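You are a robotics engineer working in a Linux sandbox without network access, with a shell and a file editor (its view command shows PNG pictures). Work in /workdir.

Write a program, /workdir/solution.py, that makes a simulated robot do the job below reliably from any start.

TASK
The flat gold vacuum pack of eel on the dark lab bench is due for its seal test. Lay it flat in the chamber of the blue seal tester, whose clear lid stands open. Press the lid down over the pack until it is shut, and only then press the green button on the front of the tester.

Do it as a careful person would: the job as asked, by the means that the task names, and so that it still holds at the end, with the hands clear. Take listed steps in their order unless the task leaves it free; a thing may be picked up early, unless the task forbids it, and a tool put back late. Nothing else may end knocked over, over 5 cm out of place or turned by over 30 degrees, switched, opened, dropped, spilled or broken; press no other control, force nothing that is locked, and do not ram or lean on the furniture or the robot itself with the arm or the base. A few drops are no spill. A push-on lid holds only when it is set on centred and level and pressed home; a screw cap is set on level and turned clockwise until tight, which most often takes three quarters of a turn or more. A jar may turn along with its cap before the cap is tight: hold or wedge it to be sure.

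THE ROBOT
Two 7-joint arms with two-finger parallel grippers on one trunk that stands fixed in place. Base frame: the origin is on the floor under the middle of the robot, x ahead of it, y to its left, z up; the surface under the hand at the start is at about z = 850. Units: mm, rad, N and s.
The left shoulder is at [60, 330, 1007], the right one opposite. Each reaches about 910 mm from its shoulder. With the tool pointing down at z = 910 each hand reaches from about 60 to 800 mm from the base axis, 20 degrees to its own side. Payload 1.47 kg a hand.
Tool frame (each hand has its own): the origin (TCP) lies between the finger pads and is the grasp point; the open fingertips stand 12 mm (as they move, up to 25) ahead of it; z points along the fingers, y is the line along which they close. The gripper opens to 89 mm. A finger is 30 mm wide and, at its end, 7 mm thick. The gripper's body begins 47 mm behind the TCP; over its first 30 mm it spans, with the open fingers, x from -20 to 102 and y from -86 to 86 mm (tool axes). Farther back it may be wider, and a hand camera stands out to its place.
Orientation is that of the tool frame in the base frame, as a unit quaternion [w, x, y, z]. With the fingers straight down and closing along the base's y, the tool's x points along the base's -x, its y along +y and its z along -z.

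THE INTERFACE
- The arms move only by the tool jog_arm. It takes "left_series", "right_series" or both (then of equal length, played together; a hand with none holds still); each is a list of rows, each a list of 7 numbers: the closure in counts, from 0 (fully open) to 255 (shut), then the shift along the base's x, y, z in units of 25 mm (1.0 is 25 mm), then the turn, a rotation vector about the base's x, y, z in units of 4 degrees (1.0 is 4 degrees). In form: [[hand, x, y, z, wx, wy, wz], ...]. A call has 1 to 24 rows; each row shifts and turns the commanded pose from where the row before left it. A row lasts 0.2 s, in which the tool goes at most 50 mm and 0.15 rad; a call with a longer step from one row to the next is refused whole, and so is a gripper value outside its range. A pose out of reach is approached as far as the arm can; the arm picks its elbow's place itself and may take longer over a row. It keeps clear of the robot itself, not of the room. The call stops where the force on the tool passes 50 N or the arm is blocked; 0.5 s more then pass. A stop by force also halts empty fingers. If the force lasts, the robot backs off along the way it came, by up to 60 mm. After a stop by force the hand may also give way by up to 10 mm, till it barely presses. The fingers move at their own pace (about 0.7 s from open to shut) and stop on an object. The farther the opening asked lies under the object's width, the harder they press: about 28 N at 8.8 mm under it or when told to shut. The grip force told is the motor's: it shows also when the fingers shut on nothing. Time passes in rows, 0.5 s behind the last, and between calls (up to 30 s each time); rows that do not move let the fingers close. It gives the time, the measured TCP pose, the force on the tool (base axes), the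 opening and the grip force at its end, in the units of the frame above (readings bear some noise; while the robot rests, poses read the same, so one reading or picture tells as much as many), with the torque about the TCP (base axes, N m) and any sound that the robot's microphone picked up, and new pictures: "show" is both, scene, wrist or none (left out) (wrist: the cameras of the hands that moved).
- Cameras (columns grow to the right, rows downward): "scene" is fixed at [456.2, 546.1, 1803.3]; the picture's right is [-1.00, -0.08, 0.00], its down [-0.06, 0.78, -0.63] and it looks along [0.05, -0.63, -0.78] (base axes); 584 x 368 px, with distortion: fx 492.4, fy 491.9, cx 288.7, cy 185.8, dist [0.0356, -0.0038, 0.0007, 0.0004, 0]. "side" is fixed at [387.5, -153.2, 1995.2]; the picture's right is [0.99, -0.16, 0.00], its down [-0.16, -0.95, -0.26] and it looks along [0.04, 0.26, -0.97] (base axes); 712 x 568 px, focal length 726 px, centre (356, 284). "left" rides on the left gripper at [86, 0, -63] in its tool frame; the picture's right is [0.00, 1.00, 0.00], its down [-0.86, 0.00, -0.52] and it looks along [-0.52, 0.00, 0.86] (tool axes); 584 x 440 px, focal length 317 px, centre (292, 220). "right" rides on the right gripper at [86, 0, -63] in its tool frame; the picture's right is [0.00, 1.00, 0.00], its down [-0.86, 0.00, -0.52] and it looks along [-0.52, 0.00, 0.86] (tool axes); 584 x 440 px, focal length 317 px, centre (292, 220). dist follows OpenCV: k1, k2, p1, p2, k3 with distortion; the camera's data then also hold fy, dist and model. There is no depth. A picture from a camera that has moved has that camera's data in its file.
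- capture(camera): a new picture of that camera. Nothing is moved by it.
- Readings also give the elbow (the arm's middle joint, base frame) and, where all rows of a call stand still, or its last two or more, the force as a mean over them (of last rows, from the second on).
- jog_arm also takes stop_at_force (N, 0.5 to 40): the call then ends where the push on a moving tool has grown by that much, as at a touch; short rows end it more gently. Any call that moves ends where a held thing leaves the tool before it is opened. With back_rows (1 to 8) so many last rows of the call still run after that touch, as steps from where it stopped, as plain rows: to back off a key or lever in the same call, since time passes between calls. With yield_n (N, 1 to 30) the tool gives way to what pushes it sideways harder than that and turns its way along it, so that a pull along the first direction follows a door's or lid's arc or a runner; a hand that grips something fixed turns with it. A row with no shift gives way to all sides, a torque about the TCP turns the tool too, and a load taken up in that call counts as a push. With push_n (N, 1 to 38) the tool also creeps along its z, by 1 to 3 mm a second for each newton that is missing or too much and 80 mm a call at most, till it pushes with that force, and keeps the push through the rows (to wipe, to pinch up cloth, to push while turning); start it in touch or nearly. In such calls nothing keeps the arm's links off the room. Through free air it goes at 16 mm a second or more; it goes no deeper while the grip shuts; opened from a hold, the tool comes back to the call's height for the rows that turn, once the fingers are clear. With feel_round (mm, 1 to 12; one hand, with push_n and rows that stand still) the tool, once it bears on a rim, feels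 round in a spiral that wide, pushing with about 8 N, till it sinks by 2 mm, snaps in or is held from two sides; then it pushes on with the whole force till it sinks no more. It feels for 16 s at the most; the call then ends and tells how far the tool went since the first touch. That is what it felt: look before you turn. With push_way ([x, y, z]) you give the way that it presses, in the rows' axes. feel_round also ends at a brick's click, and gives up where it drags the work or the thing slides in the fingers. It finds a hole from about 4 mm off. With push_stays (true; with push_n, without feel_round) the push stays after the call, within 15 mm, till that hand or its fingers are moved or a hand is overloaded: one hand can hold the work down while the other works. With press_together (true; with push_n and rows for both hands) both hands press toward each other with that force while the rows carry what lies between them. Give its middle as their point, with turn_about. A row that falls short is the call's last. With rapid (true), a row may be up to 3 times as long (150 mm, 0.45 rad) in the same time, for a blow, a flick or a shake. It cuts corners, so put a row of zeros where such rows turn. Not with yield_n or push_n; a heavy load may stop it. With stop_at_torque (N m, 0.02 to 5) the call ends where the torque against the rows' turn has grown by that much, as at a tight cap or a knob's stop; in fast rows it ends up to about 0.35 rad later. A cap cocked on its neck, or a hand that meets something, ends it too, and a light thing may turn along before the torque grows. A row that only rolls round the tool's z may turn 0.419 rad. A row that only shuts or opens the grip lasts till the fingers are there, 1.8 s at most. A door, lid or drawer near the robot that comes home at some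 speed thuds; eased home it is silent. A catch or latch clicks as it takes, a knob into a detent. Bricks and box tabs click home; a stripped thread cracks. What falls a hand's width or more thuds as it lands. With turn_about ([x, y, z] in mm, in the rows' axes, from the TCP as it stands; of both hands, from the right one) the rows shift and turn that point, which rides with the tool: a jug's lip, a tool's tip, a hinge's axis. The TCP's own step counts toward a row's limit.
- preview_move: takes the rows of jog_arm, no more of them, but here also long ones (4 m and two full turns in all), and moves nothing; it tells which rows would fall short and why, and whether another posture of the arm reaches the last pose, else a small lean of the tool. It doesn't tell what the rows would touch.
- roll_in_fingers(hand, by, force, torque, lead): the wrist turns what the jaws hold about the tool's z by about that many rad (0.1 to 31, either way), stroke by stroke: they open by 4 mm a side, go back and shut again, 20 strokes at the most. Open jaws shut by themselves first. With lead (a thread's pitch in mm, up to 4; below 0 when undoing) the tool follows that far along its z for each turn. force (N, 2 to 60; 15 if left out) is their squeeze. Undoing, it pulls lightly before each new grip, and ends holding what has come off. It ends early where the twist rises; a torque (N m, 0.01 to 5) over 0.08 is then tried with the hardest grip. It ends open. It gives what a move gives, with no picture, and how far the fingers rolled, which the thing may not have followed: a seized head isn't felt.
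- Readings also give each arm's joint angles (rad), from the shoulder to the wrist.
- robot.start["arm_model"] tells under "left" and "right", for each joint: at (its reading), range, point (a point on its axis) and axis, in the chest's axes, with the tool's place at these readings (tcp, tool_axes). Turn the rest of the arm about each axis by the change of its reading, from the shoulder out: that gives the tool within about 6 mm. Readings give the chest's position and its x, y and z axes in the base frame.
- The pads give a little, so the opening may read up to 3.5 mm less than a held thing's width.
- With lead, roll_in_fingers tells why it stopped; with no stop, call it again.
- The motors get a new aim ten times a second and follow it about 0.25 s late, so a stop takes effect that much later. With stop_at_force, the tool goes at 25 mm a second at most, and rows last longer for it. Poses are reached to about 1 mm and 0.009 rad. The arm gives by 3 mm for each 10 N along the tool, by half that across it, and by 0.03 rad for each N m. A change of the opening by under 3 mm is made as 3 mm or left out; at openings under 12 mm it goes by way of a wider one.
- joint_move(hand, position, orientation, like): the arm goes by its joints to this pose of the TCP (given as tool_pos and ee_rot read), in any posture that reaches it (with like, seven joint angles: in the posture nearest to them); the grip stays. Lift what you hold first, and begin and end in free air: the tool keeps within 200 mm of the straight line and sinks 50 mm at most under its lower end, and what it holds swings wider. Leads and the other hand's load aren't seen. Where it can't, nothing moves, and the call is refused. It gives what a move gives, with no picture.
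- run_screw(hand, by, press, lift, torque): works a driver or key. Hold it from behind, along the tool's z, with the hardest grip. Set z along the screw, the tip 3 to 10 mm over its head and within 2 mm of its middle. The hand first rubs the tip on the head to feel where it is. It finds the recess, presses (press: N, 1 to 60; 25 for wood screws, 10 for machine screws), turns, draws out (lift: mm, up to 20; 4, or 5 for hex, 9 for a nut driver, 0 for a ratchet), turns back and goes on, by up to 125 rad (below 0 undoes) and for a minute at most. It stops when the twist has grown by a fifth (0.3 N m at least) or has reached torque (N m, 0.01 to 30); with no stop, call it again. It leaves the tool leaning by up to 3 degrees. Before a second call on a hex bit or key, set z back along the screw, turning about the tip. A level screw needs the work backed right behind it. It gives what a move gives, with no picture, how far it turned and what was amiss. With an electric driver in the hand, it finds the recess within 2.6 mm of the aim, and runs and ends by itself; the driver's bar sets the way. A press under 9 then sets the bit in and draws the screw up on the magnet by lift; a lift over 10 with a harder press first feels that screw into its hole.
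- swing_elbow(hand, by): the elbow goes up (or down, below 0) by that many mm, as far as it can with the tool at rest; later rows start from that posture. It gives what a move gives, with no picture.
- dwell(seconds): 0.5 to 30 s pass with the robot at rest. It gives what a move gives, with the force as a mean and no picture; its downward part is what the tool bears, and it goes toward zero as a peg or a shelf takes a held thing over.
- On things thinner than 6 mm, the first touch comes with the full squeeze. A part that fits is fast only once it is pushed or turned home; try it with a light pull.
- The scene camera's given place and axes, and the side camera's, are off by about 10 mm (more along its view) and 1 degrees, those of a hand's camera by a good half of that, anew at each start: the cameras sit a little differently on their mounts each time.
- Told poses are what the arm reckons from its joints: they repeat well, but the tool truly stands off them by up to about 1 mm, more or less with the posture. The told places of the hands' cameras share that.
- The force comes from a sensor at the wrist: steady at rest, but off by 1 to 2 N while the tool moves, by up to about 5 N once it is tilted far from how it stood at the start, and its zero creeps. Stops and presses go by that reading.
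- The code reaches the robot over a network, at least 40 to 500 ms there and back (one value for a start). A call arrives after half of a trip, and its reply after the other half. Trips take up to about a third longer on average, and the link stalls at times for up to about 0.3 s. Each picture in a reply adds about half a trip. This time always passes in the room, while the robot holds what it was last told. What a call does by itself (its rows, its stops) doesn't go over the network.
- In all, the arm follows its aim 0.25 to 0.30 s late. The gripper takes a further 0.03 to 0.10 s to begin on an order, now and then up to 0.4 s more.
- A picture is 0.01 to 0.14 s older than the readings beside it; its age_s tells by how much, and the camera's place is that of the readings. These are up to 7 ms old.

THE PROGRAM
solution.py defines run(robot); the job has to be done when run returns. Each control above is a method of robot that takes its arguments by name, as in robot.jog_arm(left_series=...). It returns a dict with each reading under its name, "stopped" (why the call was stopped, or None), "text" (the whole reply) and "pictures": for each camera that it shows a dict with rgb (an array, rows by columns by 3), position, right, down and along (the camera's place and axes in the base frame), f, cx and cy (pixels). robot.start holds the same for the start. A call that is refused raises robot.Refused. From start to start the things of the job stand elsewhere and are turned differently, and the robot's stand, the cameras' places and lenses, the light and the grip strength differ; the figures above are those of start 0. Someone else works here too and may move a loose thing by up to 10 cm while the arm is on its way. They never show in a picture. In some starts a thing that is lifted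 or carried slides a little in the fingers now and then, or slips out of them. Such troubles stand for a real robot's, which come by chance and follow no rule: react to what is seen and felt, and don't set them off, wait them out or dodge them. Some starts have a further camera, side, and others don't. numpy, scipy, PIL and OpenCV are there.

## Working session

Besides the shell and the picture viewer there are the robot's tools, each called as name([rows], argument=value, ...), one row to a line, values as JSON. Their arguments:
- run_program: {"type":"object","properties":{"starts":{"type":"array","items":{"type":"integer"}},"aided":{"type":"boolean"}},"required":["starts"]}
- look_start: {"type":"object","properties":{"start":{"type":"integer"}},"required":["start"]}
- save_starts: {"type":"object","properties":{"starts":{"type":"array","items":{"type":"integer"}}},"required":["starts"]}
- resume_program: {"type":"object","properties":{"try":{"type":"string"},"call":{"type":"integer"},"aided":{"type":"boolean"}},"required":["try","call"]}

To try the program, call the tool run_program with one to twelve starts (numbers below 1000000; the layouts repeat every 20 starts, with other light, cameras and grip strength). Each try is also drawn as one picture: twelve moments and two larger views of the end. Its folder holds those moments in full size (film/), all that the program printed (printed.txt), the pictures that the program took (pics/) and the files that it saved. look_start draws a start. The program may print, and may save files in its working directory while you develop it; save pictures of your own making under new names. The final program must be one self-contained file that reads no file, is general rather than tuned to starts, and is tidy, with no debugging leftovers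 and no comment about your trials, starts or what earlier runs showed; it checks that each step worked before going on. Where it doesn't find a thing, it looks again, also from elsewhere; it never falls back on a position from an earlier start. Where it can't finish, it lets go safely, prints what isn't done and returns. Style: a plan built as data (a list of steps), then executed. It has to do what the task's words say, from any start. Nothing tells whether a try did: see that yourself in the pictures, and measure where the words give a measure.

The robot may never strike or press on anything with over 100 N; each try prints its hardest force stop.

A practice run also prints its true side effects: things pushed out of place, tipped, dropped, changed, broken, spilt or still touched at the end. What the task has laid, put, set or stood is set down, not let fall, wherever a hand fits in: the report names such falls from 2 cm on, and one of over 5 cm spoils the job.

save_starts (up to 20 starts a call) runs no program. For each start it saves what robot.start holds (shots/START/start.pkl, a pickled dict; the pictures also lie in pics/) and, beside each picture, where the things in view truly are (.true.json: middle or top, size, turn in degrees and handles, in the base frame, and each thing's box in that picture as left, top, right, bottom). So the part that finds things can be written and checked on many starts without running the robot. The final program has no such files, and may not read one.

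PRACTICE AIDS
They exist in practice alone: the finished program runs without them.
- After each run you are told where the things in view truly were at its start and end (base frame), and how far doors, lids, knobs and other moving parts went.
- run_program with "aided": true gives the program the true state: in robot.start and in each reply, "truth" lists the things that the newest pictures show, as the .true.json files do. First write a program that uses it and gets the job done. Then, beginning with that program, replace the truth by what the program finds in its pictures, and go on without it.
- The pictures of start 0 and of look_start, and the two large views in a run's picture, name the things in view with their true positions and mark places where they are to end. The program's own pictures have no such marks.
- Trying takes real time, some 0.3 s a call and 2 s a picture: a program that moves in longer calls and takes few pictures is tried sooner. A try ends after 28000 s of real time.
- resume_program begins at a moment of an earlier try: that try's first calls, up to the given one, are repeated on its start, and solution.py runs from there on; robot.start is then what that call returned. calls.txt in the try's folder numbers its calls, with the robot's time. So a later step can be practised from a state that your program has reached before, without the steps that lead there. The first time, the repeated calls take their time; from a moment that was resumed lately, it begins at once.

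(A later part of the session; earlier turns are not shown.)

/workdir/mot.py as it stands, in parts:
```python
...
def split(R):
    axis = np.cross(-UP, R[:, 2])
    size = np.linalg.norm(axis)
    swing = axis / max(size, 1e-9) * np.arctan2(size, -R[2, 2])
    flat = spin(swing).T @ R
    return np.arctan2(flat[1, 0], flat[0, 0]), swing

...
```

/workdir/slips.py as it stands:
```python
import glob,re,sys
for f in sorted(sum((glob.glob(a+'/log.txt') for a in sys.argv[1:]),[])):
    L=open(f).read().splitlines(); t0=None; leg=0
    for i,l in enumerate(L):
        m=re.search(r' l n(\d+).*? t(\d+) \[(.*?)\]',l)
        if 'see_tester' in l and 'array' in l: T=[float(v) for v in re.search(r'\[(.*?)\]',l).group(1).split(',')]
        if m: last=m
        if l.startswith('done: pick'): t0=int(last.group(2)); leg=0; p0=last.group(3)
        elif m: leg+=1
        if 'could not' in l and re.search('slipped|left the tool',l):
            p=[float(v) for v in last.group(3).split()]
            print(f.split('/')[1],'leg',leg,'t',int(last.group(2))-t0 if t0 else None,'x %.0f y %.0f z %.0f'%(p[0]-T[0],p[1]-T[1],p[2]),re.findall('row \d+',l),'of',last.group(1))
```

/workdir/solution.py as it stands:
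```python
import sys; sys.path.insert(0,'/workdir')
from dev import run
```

run_program(starts=[62,55,41,48,50,51,54,57,58,59,60,61], aided=true)

```text
start 62: the program ran to its end; ended at 180 s after 78 calls; force stops 0; side effects: none; picture: runs/023_start62/film.png
truly, at the start (base frame, mm): vacuum-packed eel middle [420.0, 222.0, 858.0], turned -87.0 degrees; seal tester chamber top [640.0, 100.0, 972.0], turned -90.0 degrees; seal tester lid middle [769.0, 100.0, 1165.0], turned to 96.0 degrees (shut 0.0, open 96.0); seal tester test button middle [482.0, -40.0, 925.0], slid to -0.0 (shut 0.0, open 4.0); seal tester power switch middle [479.0, 250.0, 915.0], turned to 90.0 degrees (shut 0.0, open 90.0)
truly, at the end (base frame, mm): vacuum-packed eel middle [635.0, 104.0, 980.0], turned -90.0 degrees; seal tester chamber top [640.0, 100.0, 972.0], turned -90.0 degrees; seal tester lid middle [640.0, 100.0, 1031.0], turned to -0.0 degrees (shut 0.0, open 96.0); seal tester test button middle [482.0, -40.0, 925.0], slid to -0.0 (shut 0.0, open 4.0); seal tester power switch middle [479.0, 250.0, 915.0], turned to 90.0 degrees (shut 0.0, open 90.0)
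truly, parts that move: seal tester lid turns from 0 (shut) to 96 (open) degrees: 96 at the start, -0 to 96 on the way, -0 at the end; seal tester test button slides from 0 (shut) to 4 (open) mm: -0 at the start, -0 to 3.2 on the way, -0 at the end; seal tester power switch turns from 0 (shut) to 90 (open) degrees: 90 at the start, 90 to 90 on the way, 90 at the end; swab reader read button slides from 0 (shut) to 4 (open) mm: -0 at the start, -0 to -0 on the way, -0 at the end; north lab bench fifth unit top drawer slides from 0 (shut) to 432 (open) mm: 0 at the start, 0 to 0 on the way, 0 at the end; north lab bench fifth unit second drawer slides from 0 (shut) to 432 (open) mm: 0 at the start, 0 to 0 on the way, 0 at the end; north lab bench sixth unit top drawer slides from 0 (shut) to 432 (open) mm: 0 at the start, 0 to 0 on the way, 0 at the end

start 55: the program ran to its end; ended at 144 s after 64 calls; force stops 0; side effects: none; picture: runs/023_start55/film.png
truly, at the start (base frame, mm): vacuum-packed eel middle [396.0, -229.0, 858.0], turned 46.0 degrees; seal tester chamber top [640.0, 100.0, 972.0], turned -90.0 degrees; seal tester lid middle [769.0, 100.0, 1165.0], turned to 96.0 degrees (shut 0.0, open 96.0); seal tester test button middle [482.0, -40.0, 925.0], slid to -0.0 (shut 0.0, open 4.0); seal tester power switch middle [479.0, 250.0, 915.0], turned to 90.0 degrees (shut 0.0, open 90.0)
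truly, at the end (base frame, mm): vacuum-packed eel middle [637.0, 102.0, 980.0], turned 90.0 degrees; seal tester chamber top [640.0, 100.0, 972.0], turned -90.0 degrees; seal tester lid middle [640.0, 100.0, 1031.0], turned to -0.0 degrees (shut 0.0, open 96.0); seal tester test button middle [482.0, -40.0, 925.0], slid to -0.0 (shut 0.0, open 4.0); seal tester power switch middle [479.0, 250.0, 915.0], turned to 90.0 degrees (shut 0.0, open 90.0)
truly, parts that move: seal tester lid turns from 0 (shut) to 96 (open) degrees: 96 at the start, -0 to 96 on the way, -0 at the end; seal tester test button slides from 0 (shut) to 4 (open) mm: -0 at the start, -0 to 3.7 on the way, -0 at the end; seal tester power switch turns from 0 (shut) to 90 (open) degrees: 90 at the start, 90 to 90 on the way, 90 at the end; north lab bench sixth unit top drawer slides from 0 (shut) to 432 (open) mm: 0 at the start, 0 to 0 on the way, 0 at the end; north lab bench fifth unit top drawer slides from 0 (shut) to 432 (open) mm: 0 at the start, 0 to 0 on the way, 0 at the end

start 41: the program ran to its end; ended at 127 s after 63 calls; force stops 0; side effects: none; picture: runs/023_start41/film.png
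truly, at the start (base frame, mm): vacuum-packed eel middle [304.0, -166.0, 858.0], turned -85.0 degrees; seal tester chamber top [590.0, 50.0, 972.0], turned -90.0 degrees; seal tester lid middle [719.0, 50.0, 1165.0], turned to 96.0 degrees (shut 0.0, open 96.0); seal tester test button middle [432.0, -90.0, 925.0], slid to -0.0 (shut 0.0, open 4.0); seal tester power switch middle [429.0, 200.0, 915.0], turned to 90.0 degrees (shut 0.0, open 90.0); swab reader read button middle [512.0, 540.0, 920.0], slid to -0.0 (shut 0.0, open 4.0)
truly, at the end (base frame, mm): vacuum-packed eel middle [584.0, 47.0, 980.0], turned -90.0 degrees; seal tester chamber top [590.0, 50.0, 972.0], turned -90.0 degrees; seal tester lid middle [590.0, 50.0, 1031.0], turned to -0.0 degrees (shut 0.0, open 96.0); seal tester test button middle [432.0, -90.0, 925.0], slid to -0.0 (shut 0.0, open 4.0); seal tester power switch middle [429.0, 200.0, 915.0], turned to 90.0 degrees (shut 0.0, open 90.0)
truly, parts that move: seal tester lid turns from 0 (shut) to 96 (open) degrees: 96 at the start, -0 to 96 on the way, -0 at the end; seal tester test button slides from 0 (shut) to 4 (open) mm: -0 at the start, -0 to 3 on the way, -0 at the end; seal tester power switch turns from 0 (shut) to 90 (open) degrees: 90 at the start, 90 to 90 on the way, 90 at the end; swab reader read button slides from 0 (shut) to 4 (open) mm: -0 at the start, -0 to -0 on the way, -0 at the end; north lab bench sixth unit top drawer slides from 0 (shut) to 432 (open) mm: 0 at the start, 0 to 0 on the way, 0 at the end; north lab bench fifth unit top drawer slides from 0 (shut) to 432 (open) mm: 0 at the start, 0 to 0 on the way, 0 at the end

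start 48: the program ran to its end; ended at 201 s after 85 calls; force stops 0; side effects: none; picture: runs/023_start48/film.png
truly, at the start (base frame, mm): vacuum-packed eel middle [384.0, -50.0, 858.0], turned 120.0 degrees; seal tester chamber top [640.0, 100.0, 972.0], turned -90.0 degrees; seal tester lid middle [769.0, 100.0, 1165.0], turned to 96.0 degrees (shut 0.0, open 96.0); seal tester test button middle [482.0, -40.0, 925.0], slid to -0.0 (shut 0.0, open 4.0); seal tester power switch middle [479.0, 250.0, 915.0], turned to 90.0 degrees (shut 0.0, open 90.0)
truly, at the end (base frame, mm): vacuum-packed eel middle [636.0, 100.0, 980.0], turned 90.0 degrees; seal tester chamber top [640.0, 100.0, 972.0], turned -90.0 degrees; seal tester lid middle [640.0, 100.0, 1031.0], turned to -0.0 degrees (shut 0.0, open 96.0); seal tester test button middle [482.0, -40.0, 925.0], slid to -0.0 (shut 0.0, open 4.0); seal tester power switch middle [479.0, 250.0, 915.0], turned to 90.0 degrees (shut 0.0, open 90.0)
truly, parts that move: seal tester lid turns from 0 (shut) to 96 (open) degrees: 96 at the start, -0 to 96 on the way, -0 at the end; seal tester test button slides from 0 (shut) to 4 (open) mm: -0 at the start, -0 to 2.6 on the way, -0 at the end; seal tester power switch turns from 0 (shut) to 90 (open) degrees: 90 at the start, 90 to 90 on the way, 90 at the end; north lab bench sixth unit top drawer slides from 0 (shut) to 432 (open) mm: 0 at the start, 0 to 0 on the way, 0 at the end

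start 50: the program ran to its end; ended at 123 s after 64 calls; force stops 0; side effects: none; picture: runs/023_start50/film.png
truly, at the start (base frame, mm): vacuum-packed eel middle [331.0, 105.0, 858.0], turned -116.0 degrees; seal tester chamber top [590.0, 150.0, 972.0], turned -90.0 degrees; seal tester lid middle [719.0, 150.0, 1165.0], turned to 96.0 degrees (shut 0.0, open 96.0); seal tester test button middle [432.0, 10.0, 925.0], slid to -0.0 (shut 0.0, open 4.0); seal tester power switch middle [429.0, 300.0, 915.0], turned to 90.0 degrees (shut 0.0, open 90.0); swab reader read button middle [512.0, 640.0, 920.0], slid to -0.0 (shut 0.0, open 4.0)
truly, at the end (base frame, mm): vacuum-packed eel middle [591.0, 146.0, 980.0], turned -91.0 degrees; seal tester chamber top [590.0, 150.0, 972.0], turned -90.0 degrees; seal tester lid middle [590.0, 150.0, 1031.0], turned to -0.0 degrees (shut 0.0, open 96.0); seal tester test button middle [432.0, 10.0, 925.0], slid to -0.0 (shut 0.0, open 4.0); seal tester power switch middle [429.0, 300.0, 915.0], turned to 90.0 degrees (shut 0.0, open 90.0)
truly, parts that move: seal tester lid turns from 0 (shut) to 96 (open) degrees: 96 at the start, -0 to 96 on the way, -0 at the end; seal tester test button slides from 0 (shut) to 4 (open) mm: -0 at the start, -0 to 3.5 on the way, -0 at the end; seal tester power switch turns from 0 (shut) to 90 (open) degrees: 90 at the start, 90 to 90 on the way, 90 at the end; swab reader read button slides from 0 (shut) to 4 (open) mm: -0 at the start, -0 to -0 on the way, -0 at the end; north lab bench sixth unit top drawer slides from 0 (shut) to 432 (open) mm: 0 at the start, 0 to 0 on the way, 0 at the end; north lab bench fifth unit top drawer slides from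 0 (shut) to 432 (open) mm: 0 at the start, 0 to 0 on the way, 0 at the end

start 51: the program ran to its end; ended at 126 s after 63 calls; force stops 0; side effects: none; picture: runs/023_start51/film.png
truly, at the start (base frame, mm): vacuum-packed eel middle [426.0, 229.0, 858.0], turned -70.0 degrees; seal tester chamber top [690.0, 150.0, 972.0], turned -90.0 degrees; seal tester lid middle [819.0, 150.0, 1165.0], turned to 96.0 degrees (shut 0.0, open 96.0); seal tester test button middle [532.0, 10.0, 925.0], slid to -0.0 (shut 0.0, open 4.0); seal tester power switch middle [529.0, 300.0, 915.0], turned to 90.0 degrees (shut 0.0, open 90.0)
truly, at the end (base frame, mm): vacuum-packed eel middle [685.0, 151.0, 980.0], turned -90.0 degrees; seal tester chamber top [690.0, 150.0, 972.0], turned -90.0 degrees; seal tester lid middle [690.0, 150.0, 1031.0], turned to -0.0 degrees (shut 0.0, open 96.0); seal tester test button middle [532.0, 10.0, 925.0], slid to -0.0 (shut 0.0, open 4.0)
truly, parts that move: seal tester lid turns from 0 (shut) to 96 (open) degrees: 96 at the start, -0 to 96 on the way, -0 at the end; seal tester test button slides from 0 (shut) to 4 (open) mm: -0 at the start, -0 to 3.6 on the way, -0 at the end; seal tester power switch turns from 0 (shut) to 90 (open) degrees: 90 at the start, 90 to 90 on the way, 90 at the end; north lab bench fifth unit top drawer slides from 0 (shut) to 432 (open) mm: 0 at the start, 0 to 0 on the way, 0 at the end; swab reader read button slides from 0 (shut) to 4 (open) mm: -0 at the start, -0 to -0 on the way, -0 at the end; north lab bench fifth unit second drawer slides from 0 (shut) to 432 (open) mm: 0 at the start, 0 to 0 on the way, 0 at the end; north lab bench sixth unit top drawer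 slides from 0 (shut) to 432 (open) mm: 0 at the start, 0 to 0 on the way, 0 at the end

start 54: the program ran to its end; ended at 153 s after 75 calls; force stops 0; side effects: none; picture: runs/023_start54/film.png
truly, at the start (base frame, mm): vacuum-packed eel middle [375.0, -87.0, 858.0], turned -77.0 degrees; seal tester chamber top [590.0, 50.0, 972.0], turned -90.0 degrees; seal tester lid middle [719.0, 50.0, 1165.0], turned to 96.0 degrees (shut 0.0, open 96.0); seal tester test button middle [432.0, -90.0, 925.0], slid to -0.0 (shut 0.0, open 4.0); seal tester power switch middle [429.0, 200.0, 915.0], turned to 90.0 degrees (shut 0.0, open 90.0); swab reader read button middle [512.0, 540.0, 920.0], slid to -0.0 (shut 0.0, open 4.0)
truly, at the end (base frame, mm): vacuum-packed eel middle [586.0, 47.0, 980.0], turned -90.0 degrees; seal tester chamber top [590.0, 50.0, 972.0], turned -90.0 degrees; seal tester lid middle [590.0, 50.0, 1031.0], turned to -0.0 degrees (shut 0.0, open 96.0); seal tester test button middle [432.0, -90.0, 925.0], slid to -0.0 (shut 0.0, open 4.0); seal tester power switch middle [429.0, 200.0, 915.0], turned to 90.0 degrees (shut 0.0, open 90.0)
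truly, parts that move: seal tester lid turns from 0 (shut) to 96 (open) degrees: 96 at the start, -0 to 96 on the way, -0 at the end; seal tester test button slides from 0 (shut) to 4 (open) mm: -0 at the start, -0 to 3.1 on the way, -0 at the end; seal tester power switch turns from 0 (shut) to 90 (open) degrees: 90 at the start, 90 to 90 on the way, 90 at the end; swab reader read button slides from 0 (shut) to 4 (open) mm: -0 at the start, -0 to -0 on the way, -0 at the end; north lab bench sixth unit top drawer slides from 0 (shut) to 432 (open) mm: 0 at the start, 0 to 0 on the way, 0 at the end; north lab bench fifth unit top drawer slides from 0 (shut) to 432 (open) mm: 0 at the start, 0 to 0 on the way, 0 at the end

start 57: the program ran to its end; ended at 161 s after 81 calls; force stops 0; side effects: none; picture: runs/023_start57/film.png
truly, at the start (base frame, mm): vacuum-packed eel middle [403.0, -212.0, 858.0], turned -12.0 degrees; seal tester chamber top [590.0, 100.0, 972.0], turned -90.0 degrees; seal tester lid middle [719.0, 100.0, 1165.0], turned to 96.0 degrees (shut 0.0, open 96.0); seal tester test button middle [432.0, -40.0, 925.0], slid to -0.0 (shut 0.0, open 4.0); seal tester power switch middle [429.0, 250.0, 915.0], turned to 90.0 degrees (shut 0.0, open 90.0); swab reader read button middle [512.0, 590.0, 920.0], slid to -0.0 (shut 0.0, open 4.0)
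truly, at the end (base frame, mm): vacuum-packed eel middle [585.0, 98.0, 980.0], turned 90.0 degrees; seal tester chamber top [590.0, 100.0, 972.0], turned -90.0 degrees; seal tester lid middle [590.0, 100.0, 1031.0], turned to -0.0 degrees (shut 0.0, open 96.0); seal tester test button middle [432.0, -40.0, 925.0], slid to -0.0 (shut 0.0, open 4.0); seal tester power switch middle [429.0, 250.0, 915.0], turned to 90.0 degrees (shut 0.0, open 90.0)
truly, parts that move: seal tester lid turns from 0 (shut) to 96 (open) degrees: 96 at the start, -0 to 96 on the way, -0 at the end; seal tester test button slides from 0 (shut) to 4 (open) mm: -0 at the start, -0 to 3.2 on the way, -0 at the end; seal tester power switch turns from 0 (shut) to 90 (open) degrees: 90 at the start, 90 to 90 on the way, 90 at the end; swab reader read button slides from 0 (shut) to 4 (open) mm: -0 at the start, -0 to -0 on the way, -0 at the end; north lab bench sixth unit top drawer slides from 0 (shut) to 432 (open) mm: 0 at the start, 0 to 0 on the way, 0 at the end; north lab bench fifth unit top drawer slides from 0 (shut) to 432 (open) mm: 0 at the start, 0 to 0 on the way, 0 at the end
could not bring the pack over the chamber: the left arm did not get through (stopped in row 5 (left hand): the held thing left the tool; the commanded pose is now the measured one)

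start 58: the program ran to its end; ended at 151 s after 75 calls; force stops 0; side effects: none; picture: runs/023_start58/film.png
truly, at the start (base frame, mm): vacuum-packed eel middle [335.0, -78.0, 858.0], turned -120.0 degrees; seal tester chamber top [590.0, 50.0, 972.0], turned -90.0 degrees; seal tester lid middle [719.0, 50.0, 1165.0], turned to 96.0 degrees (shut 0.0, open 96.0); seal tester test button middle [432.0, -90.0, 925.0], slid to -0.0 (shut 0.0, open 4.0); seal tester power switch middle [429.0, 200.0, 915.0], turned to 90.0 degrees (shut 0.0, open 90.0); swab reader read button middle [512.0, 540.0, 920.0], slid to -0.0 (shut 0.0, open 4.0)
truly, at the end (base frame, mm): vacuum-packed eel middle [586.0, 49.0, 980.0], turned -91.0 degrees; seal tester chamber top [590.0, 50.0, 972.0], turned -90.0 degrees; seal tester lid middle [590.0, 50.0, 1031.0], turned to -0.0 degrees (shut 0.0, open 96.0); seal tester test button middle [432.0, -90.0, 925.0], slid to -0.0 (shut 0.0, open 4.0); seal tester power switch middle [429.0, 200.0, 915.0], turned to 90.0 degrees (shut 0.0, open 90.0)
truly, parts that move: seal tester lid turns from 0 (shut) to 96 (open) degrees: 96 at the start, 0 to 96 on the way, -0 at the end; seal tester test button slides from 0 (shut) to 4 (open) mm: -0 at the start, -0 to 3.3 on the way, -0 at the end; seal tester power switch turns from 0 (shut) to 90 (open) degrees: 90 at the start, 90 to 90 on the way, 90 at the end; swab reader read button slides from 0 (shut) to 4 (open) mm: -0 at the start, -0 to -0 on the way, -0 at the end; north lab bench sixth unit top drawer slides from 0 (shut) to 432 (open) mm: 0 at the start, 0 to 0 on the way, 0 at the end; north lab bench fifth unit top drawer slides from 0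 (shut) to 432 (open) mm: 0 at the start, 0 to 0 on the way, 0 at the end

start 59: the program ran to its end; ended at 145 s after 74 calls; force stops 0; side effects: none; picture: runs/023_start59/film.png
truly, at the start (base frame, mm): vacuum-packed eel middle [394.0, 175.0, 858.0], turned -85.0 degrees; seal tester chamber top [640.0, 100.0, 972.0], turned -90.0 degrees; seal tester lid middle [769.0, 100.0, 1165.0], turned to 96.0 degrees (shut 0.0, open 96.0); seal tester test button middle [482.0, -40.0, 925.0], slid to -0.0 (shut 0.0, open 4.0); seal tester power switch middle [479.0, 250.0, 915.0], turned to 90.0 degrees (shut 0.0, open 90.0)
truly, at the end (base frame, mm): vacuum-packed eel middle [634.0, 101.0, 980.0], turned -90.0 degrees; seal tester chamber top [640.0, 100.0, 972.0], turned -90.0 degrees; seal tester lid middle [640.0, 100.0, 1031.0], turned to -0.0 degrees (shut 0.0, open 96.0); seal tester test button middle [482.0, -40.0, 925.0], slid to -0.0 (shut 0.0, open 4.0); seal tester power switch middle [479.0, 250.0, 915.0], turned to 90.0 degrees (shut 0.0, open 90.0)
truly, parts that move: seal tester lid turns from 0 (shut) to 96 (open) degrees: 96 at the start, -0 to 96 on the way, -0 at the end; seal tester test button slides from 0 (shut) to 4 (open) mm: -0 at the start, -0 to 3.1 on the way, -0 at the end; seal tester power switch turns from 0 (shut) to 90 (open) degrees: 90 at the start, 90 to 90 on the way, 90 at the end; north lab bench fifth unit top drawer slides from 0 (shut) to 432 (open) mm: 0 at the start, 0 to 0 on the way, 0 at the end; swab reader read button slides from 0 (shut) to 4 (open) mm: -0 at the start, -0 to -0 on the way, -0 at the end; north lab bench fifth unit second drawer slides from 0 (shut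) to 432 (open) mm: 0 at the start, 0 to 0 on the way, 0 at the end; north lab bench sixth unit top drawer slides from 0 (shut) to 432 (open) mm: 0 at the start, 0 to 0 on the way, 0 at the end

start 60: the program ran to its end; ended at 124 s after 63 calls; force stops 0; side effects: none; picture: runs/023_start60/film.png
truly, at the start (base frame, mm): vacuum-packed eel middle [330.0, -48.0, 858.0], turned 63.0 degrees; seal tester chamber top [590.0, 150.0, 972.0], turned -90.0 degrees; seal tester lid middle [719.0, 150.0, 1165.0], turned to 96.0 degrees (shut 0.0, open 96.0); seal tester test button middle [432.0, 10.0, 925.0], slid to -0.0 (shut 0.0, open 4.0); seal tester power switch middle [429.0, 300.0, 915.0], turned to 90.0 degrees (shut 0.0, open 90.0)
truly, at the end (base frame, mm): vacuum-packed eel middle [587.0, 147.0, 980.0], turned 89.0 degrees; seal tester chamber top [590.0, 150.0, 972.0], turned -90.0 degrees; seal tester lid middle [590.0, 150.0, 1031.0], turned to -0.0 degrees (shut 0.0, open 96.0); seal tester test button middle [432.0, 10.0, 925.0], slid to -0.0 (shut 0.0, open 4.0); seal tester power switch middle [429.0, 300.0, 915.0], turned to 90.0 degrees (shut 0.0, open 90.0)
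truly, parts that move: seal tester lid turns from 0 (shut) to 96 (open) degrees: 96 at the start, -0 to 96 on the way, -0 at the end; seal tester test button slides from 0 (shut) to 4 (open) mm: -0 at the start, -0 to 2.7 on the way, -0 at the end; seal tester power switch turns from 0 (shut) to 90 (open) degrees: 90 at the start, 90 to 90 on the way, 90 at the end; north lab bench sixth unit top drawer slides from 0 (shut) to 432 (open) mm: 0 at the start, 0 to 0 on the way, 0 at the end; north lab bench fifth unit top drawer slides from 0 (shut) to 432 (open) mm: 0 at the start, 0 to 0 on the way, 0 at the end

start 61: the program ran to its end; ended at 139 s after 63 calls; force stops 0; side effects: none; picture: runs/023_start61/film.png
truly, at the start (base frame, mm): vacuum-packed eel middle [304.0, -166.0, 858.0], turned -85.0 degrees; seal tester chamber top [590.0, 50.0, 972.0], turned -90.0 degrees; seal tester lid middle [719.0, 50.0, 1165.0], turned to 96.0 degrees (shut 0.0, open 96.0); seal tester test button middle [432.0, -90.0, 925.0], slid to -0.0 (shut 0.0, open 4.0); seal tester power switch middle [429.0, 200.0, 915.0], turned to 90.0 degrees (shut 0.0, open 90.0); swab reader read button middle [512.0, 540.0, 920.0], slid to -0.0 (shut 0.0, open 4.0)
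truly, at the end (base frame, mm): vacuum-packed eel middle [586.0, 44.0, 980.0], turned -91.0 degrees; seal tester chamber top [590.0, 50.0, 972.0], turned -90.0 degrees; seal tester lid middle [590.0, 50.0, 1031.0], turned to -0.0 degrees (shut 0.0, open 96.0); seal tester test button middle [432.0, -90.0, 925.0], slid to -0.0 (shut 0.0, open 4.0); seal tester power switch middle [429.0, 200.0, 915.0], turned to 90.0 degrees (shut 0.0, open 90.0)
truly, parts that move: seal tester lid turns from 0 (shut) to 96 (open) degrees: 96 at the start, -0 to 96 on the way, -0 at the end; seal tester test button slides from 0 (shut) to 4 (open) mm: -0 at the start, -0 to 3.6 on the way, -0 at the end; seal tester power switch turns from 0 (shut) to 90 (open) degrees: 90 at the start, 90 to 90 on the way, 90 at the end; swab reader read button slides from 0 (shut) to 4 (open) mm: -0 at the start, -0 to -0 on the way, -0 at the end; north lab bench sixth unit top drawer slides from 0 (shut) to 432 (open) mm: 0 at the start, 0 to 0 on the way, 0 at the end; north lab bench fifth unit top drawer slides from 0 (shut) to 432 (open) mm: 0 at the start, 0 to 0 on the way, 0 at the end
```

```bash
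cd /workdir && python3 summ.py 'runs/023*' | grep -v '^   tp' | cut -c1-190; grep -h ' r n\|joint_move r' runs/023_start62/log.txt | cut -c1-190; python3 slips.py 'runs/023*' 2>/dev/null
```

```text
== runs/023_start41
     > IN HAND [-1.  0.  0.] 0
   > see_tester (array([588.1,  51.2]), -0.12) cpu0.0 qmax [1.2 0.9 0.4 2.4 1.8 2.2 2.3] lidF 5.8
== runs/023_start48
     > slide_for ('left', -45.0, 1.5707963267948966, array([-18.8,  -6.8,   0. ])) cpu0.2
     > slide_for ('left', -45.0, 1.5707963267948966, array([ -6.1, -34.5,   0. ])) cpu0.2
     > IN HAND [0. 0. 0.] 4
        ! rot err 1.2 deg
        ! rot err 1.4 deg
        ! rot err 1.4 deg
   > see_tester (array([639.8, 100.9]), -0.41) cpu0.0 qmax [1.1 0.8 0.6 2.5 1.8 2.2 2.3] lidF 10.3
== runs/023_start50
     > IN HAND [3. 0. 0.] 0
        ! rot err 1.4 deg
   > see_tester (array([594.5, 149.8]), -1.03) cpu0.0 qmax [1.5 1.1 0.8 2.8 1.9 2.2 2.3] lidF 7.2
== runs/023_start51
     > IN HAND [-2.  0.  0.] 6
        ! rot err 1.2 deg
        ! rot err 1.4 deg
        ! rot err 1.3 deg
   > see_tester (array([689.5, 150.7]), -0.38) cpu0.0 qmax [1.4 1.  2.1 2.7 2.  2.2 2.5] lidF 6.1
== runs/023_start54
     > slide_for ('left', -45.0, -1.5707963267948966, array([-26.8,  22.5,   0. ])) cpu0.4
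     > IN HAND [1. 0. 0.] 4
        ! rot err 1.2 deg
        ! rot err 1.2 deg
   > see_tester (array([590.8,  50.7]), -0.41) cpu0.0 qmax [1.2 0.8 0.5 2.4 1.8 2.2 2.3] lidF 5.7
== runs/023_start55
     > IN HAND [0.5 0.  0. ] 5
        ! rot err 1.5 deg
        ! rot err 1.5 deg
        ! rot err 1.5 deg
        ! rot err 1.3 deg
        ! rot err 1.4 deg
   > see_tester (array([641.1, 102.2]), -0.5) cpu0.0 qmax [1.2 0.8 0.6 2.5 1.9 2.2 2.3] lidF 5.0
== runs/023_start57
     #18 l n8 t45 [ 358.9 -201.7  982.6] F [ 0.2  0.2 -0.3] g 58.8 0.0 q [ 1.1  0.5 -0.1  1.3  0.   1.3 -2.3] e [ 143  167 1242]  STOP stopped in row 5 (left hand): the held
   could not bring the pack over the chamber: the left arm did not get through (stopped in row 5 (left hand): the held thing left the tool; the commanded pose is now the mea
     > IN HAND [0.5 0.  0. ] 6
        ! rot err 1.5 deg
        ! rot err 1.3 deg
        ! rot err 1.2 deg
        ! rot err 1.3 deg
   > see_tester (array([588.9,  99.7]), -0.53) cpu0.0 qmax [1.4 0.9 1.5 2.7 1.9 2.2 2.3] lidF 7.9
== runs/023_start58
     > slide_for ('left', -45.0, -1.3207963267948966, array([-10. ,  17.3,   0. ])) cpu0.2
     > IN HAND [0.5 0.  0. ] 0
        ! rot err 1.2 deg
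        ! rot err 1.3 deg
        ! rot err 1.6 deg
        ! rot err 1.7 deg
        ! rot err 1.7 deg
        ! rot err 1.9 deg
        ! rot err 1.8 deg
   > see_tester (array([591. ,  51.5]), -0.5) cpu0.0 qmax [1.2 0.8 0.6 2.4 1.8 2.2 2.6] lidF 4.8
== runs/023_start59
     > slide_for ('left', -45.0, -1.3207963267948966, array([-26.8,  22.5,   0. ])) cpu0.5
     > IN HAND [2. 0. 0.] 0
        ! rot err 1.2 deg
        ! rot err 1.6 deg
   > see_tester (array([637.3, 100.4]), -0.26) cpu0.0 qmax [2.  1.2 1.9 2.7 0.6 2.2 2.3] lidF 10.6
== runs/023_start60
     > IN HAND [1.5 0.  0. ] 1
        ! rot err 1.4 deg
        ! rot err 1.4 deg
        ! rot err 1.5 deg
   > see_tester (array([590.6, 148.9]), -0.67) cpu0.0 qmax [1.5 0.8 0.8 2.7 1.9 2.2 2.3] lidF 5.6
== runs/023_start61
     > IN HAND [0.5 0.  0. ] 0
        ! rot err 1.3 deg
        ! rot err 1.2 deg
   > see_tester (array([590.7,  51.3]), -0.64) cpu0.0 qmax [1.2 0.9 0.5 2.4 1.8 2.2 2.3] lidF 5.6
== runs/023_start62
     > slide_for ('right', 0.0, -1.5707963267948966, array([-26.8,  22.5,   0. ])) cpu0.4
     > IN HAND [3. 0. 0.] 6
        ! rot err 1.4 deg
   > see_tester (array([639.4, 100.2]), -0.31) cpu0.0 qmax [1.1 1.1 1.6 2.7 1.9 2.2 2.3] lidF 7.1
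  #3 joint_move r t11 [ 199.5 -330.3 1256.8] q [-0.  -0.8  0.   1.8  0.   2.2  1.5] e [-117 -322 1246] 
  #12 joint_move r t40 [ 420.7  223.3 1106.9] q [ 1.   0.6  0.1  0.8 -0.   1.5 -2.2] e [ 179 -153 1215] 
  #13 r n1 t42 [ 420.5  222.4 1067.1] F [ 0.  -0.1  0.3] g 88.7 0.1 q [ 1.   0.7  0.1  0.8 -0.   1.5 -2.2] e [ 185 -147 1206]  
  #14 r n4 t43 [421.5 222.8 937.8] F [-0.8 -0.4  1.5] g 88.7 0.0 q [ 1.   0.7  0.   1.1 -0.   1.3 -2.2] e [ 190 -137 1193]  
  #16 r n4 t46 [419.6 223.1 901.9] F [-0.3  0.   0.6] g 60.1 0.0 q [ 1.   0.7  0.   1.2 -0.   1.2 -2.2] e [ 192 -136 1190]  
  #17 r n8 f3 t48 [419.9 223.6 887. ] F [0.1 0.5 1.2] g 60.1 0.1 q [ 1.   0.7  0.1  1.2 -0.   1.2 -2.2] e [ 193 -134 1187]  TOUCH
  #18 r n1 t49 [419.9 223.7 886.9] F [-0.6 -0.3  4.1] g 60.5 1.3 q [ 1.   0.7  0.1  1.2 -0.   1.2 -2.2] e [ 193 -134 1187]  
  #19 r n5 t51 [392.8 245.5 886.7] F [ 1.  -1.   4.5] g 60.5 0.6 q [ 1.   0.8  0.1  1.2 -0.   1.2 -2.1] e [ 185 -124 1182]  
  #20 r n1 t52 [392.1 245.5 902.4] F [ 0.2 -0.1  0.1] g 60.1 0.1 q [ 1.   0.8  0.1  1.1 -0.   1.2 -2.1] e [ 185 -126 1185]  
  #21 r n7 t55 [ 392.1  245.6 1151.4] F [ 0.3 -0.1  0.1] g 60.1 0.0 q [ 1.   0.5  0.1  0.9 -0.1  1.4 -2.1] e [ 162 -166 1234]  
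  #22 joint_move r t60 [ 200.2 -330.1 1256.4] q [-0.  -0.8  0.   1.8  0.   2.2  1.6] e [-116 -323 1247] 
023_start57 leg 1 t 2 x -230 y -301 z 983 ['row 5'] of 8
```

View /workdir/v/t.png

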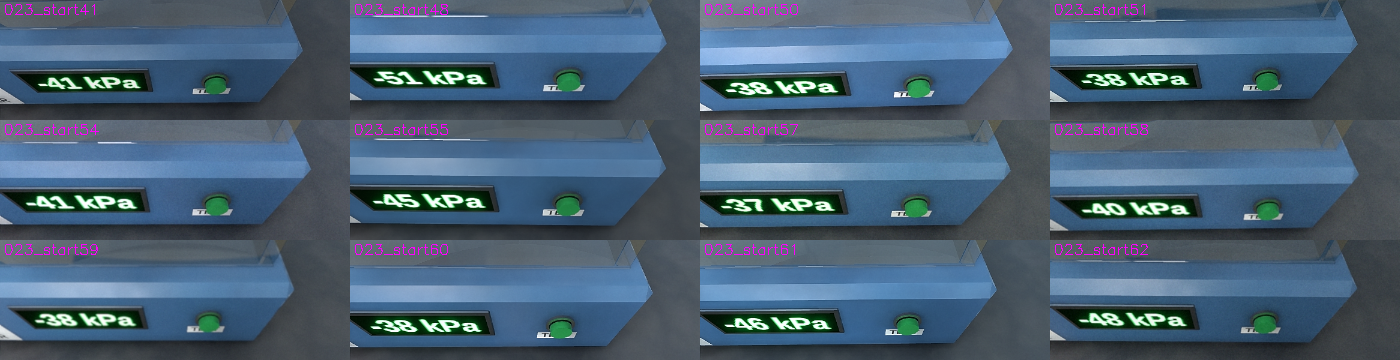

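```bash
cd /workdir && cp main.py solution.py && cp main.py old/main_v4.py && cat > ends.py <<'EOF'
import sys,glob,numpy as np,cv2
ims=[]
for d in sorted(sum((glob.glob(a) for a in sys.argv[1:]),[]),key=lambda d:(d.split('_')[0],int(d.split('start')[1]))):
    P=sorted(glob.glob(d+'/pics/*left.png'))
    a=cv2.resize(cv2.imread(P[-1])[40:260],(390,147))
    b=cv2.resize(cv2.imread(P[-3]),(195,147))
    im=np.hstack([b,a]); cv2.putText(im,d[5:],(200,14),0,.5,(255,0,255),1); ims.append(im)
while len(ims)%3: ims.append(ims[0]*0)
cv2.imwrite('v/t.png',np.vstack([np.hstack(ims[i:i+3]) for i in range(0,len(ims),3)]))
EOF
```

```text
(no output)
```

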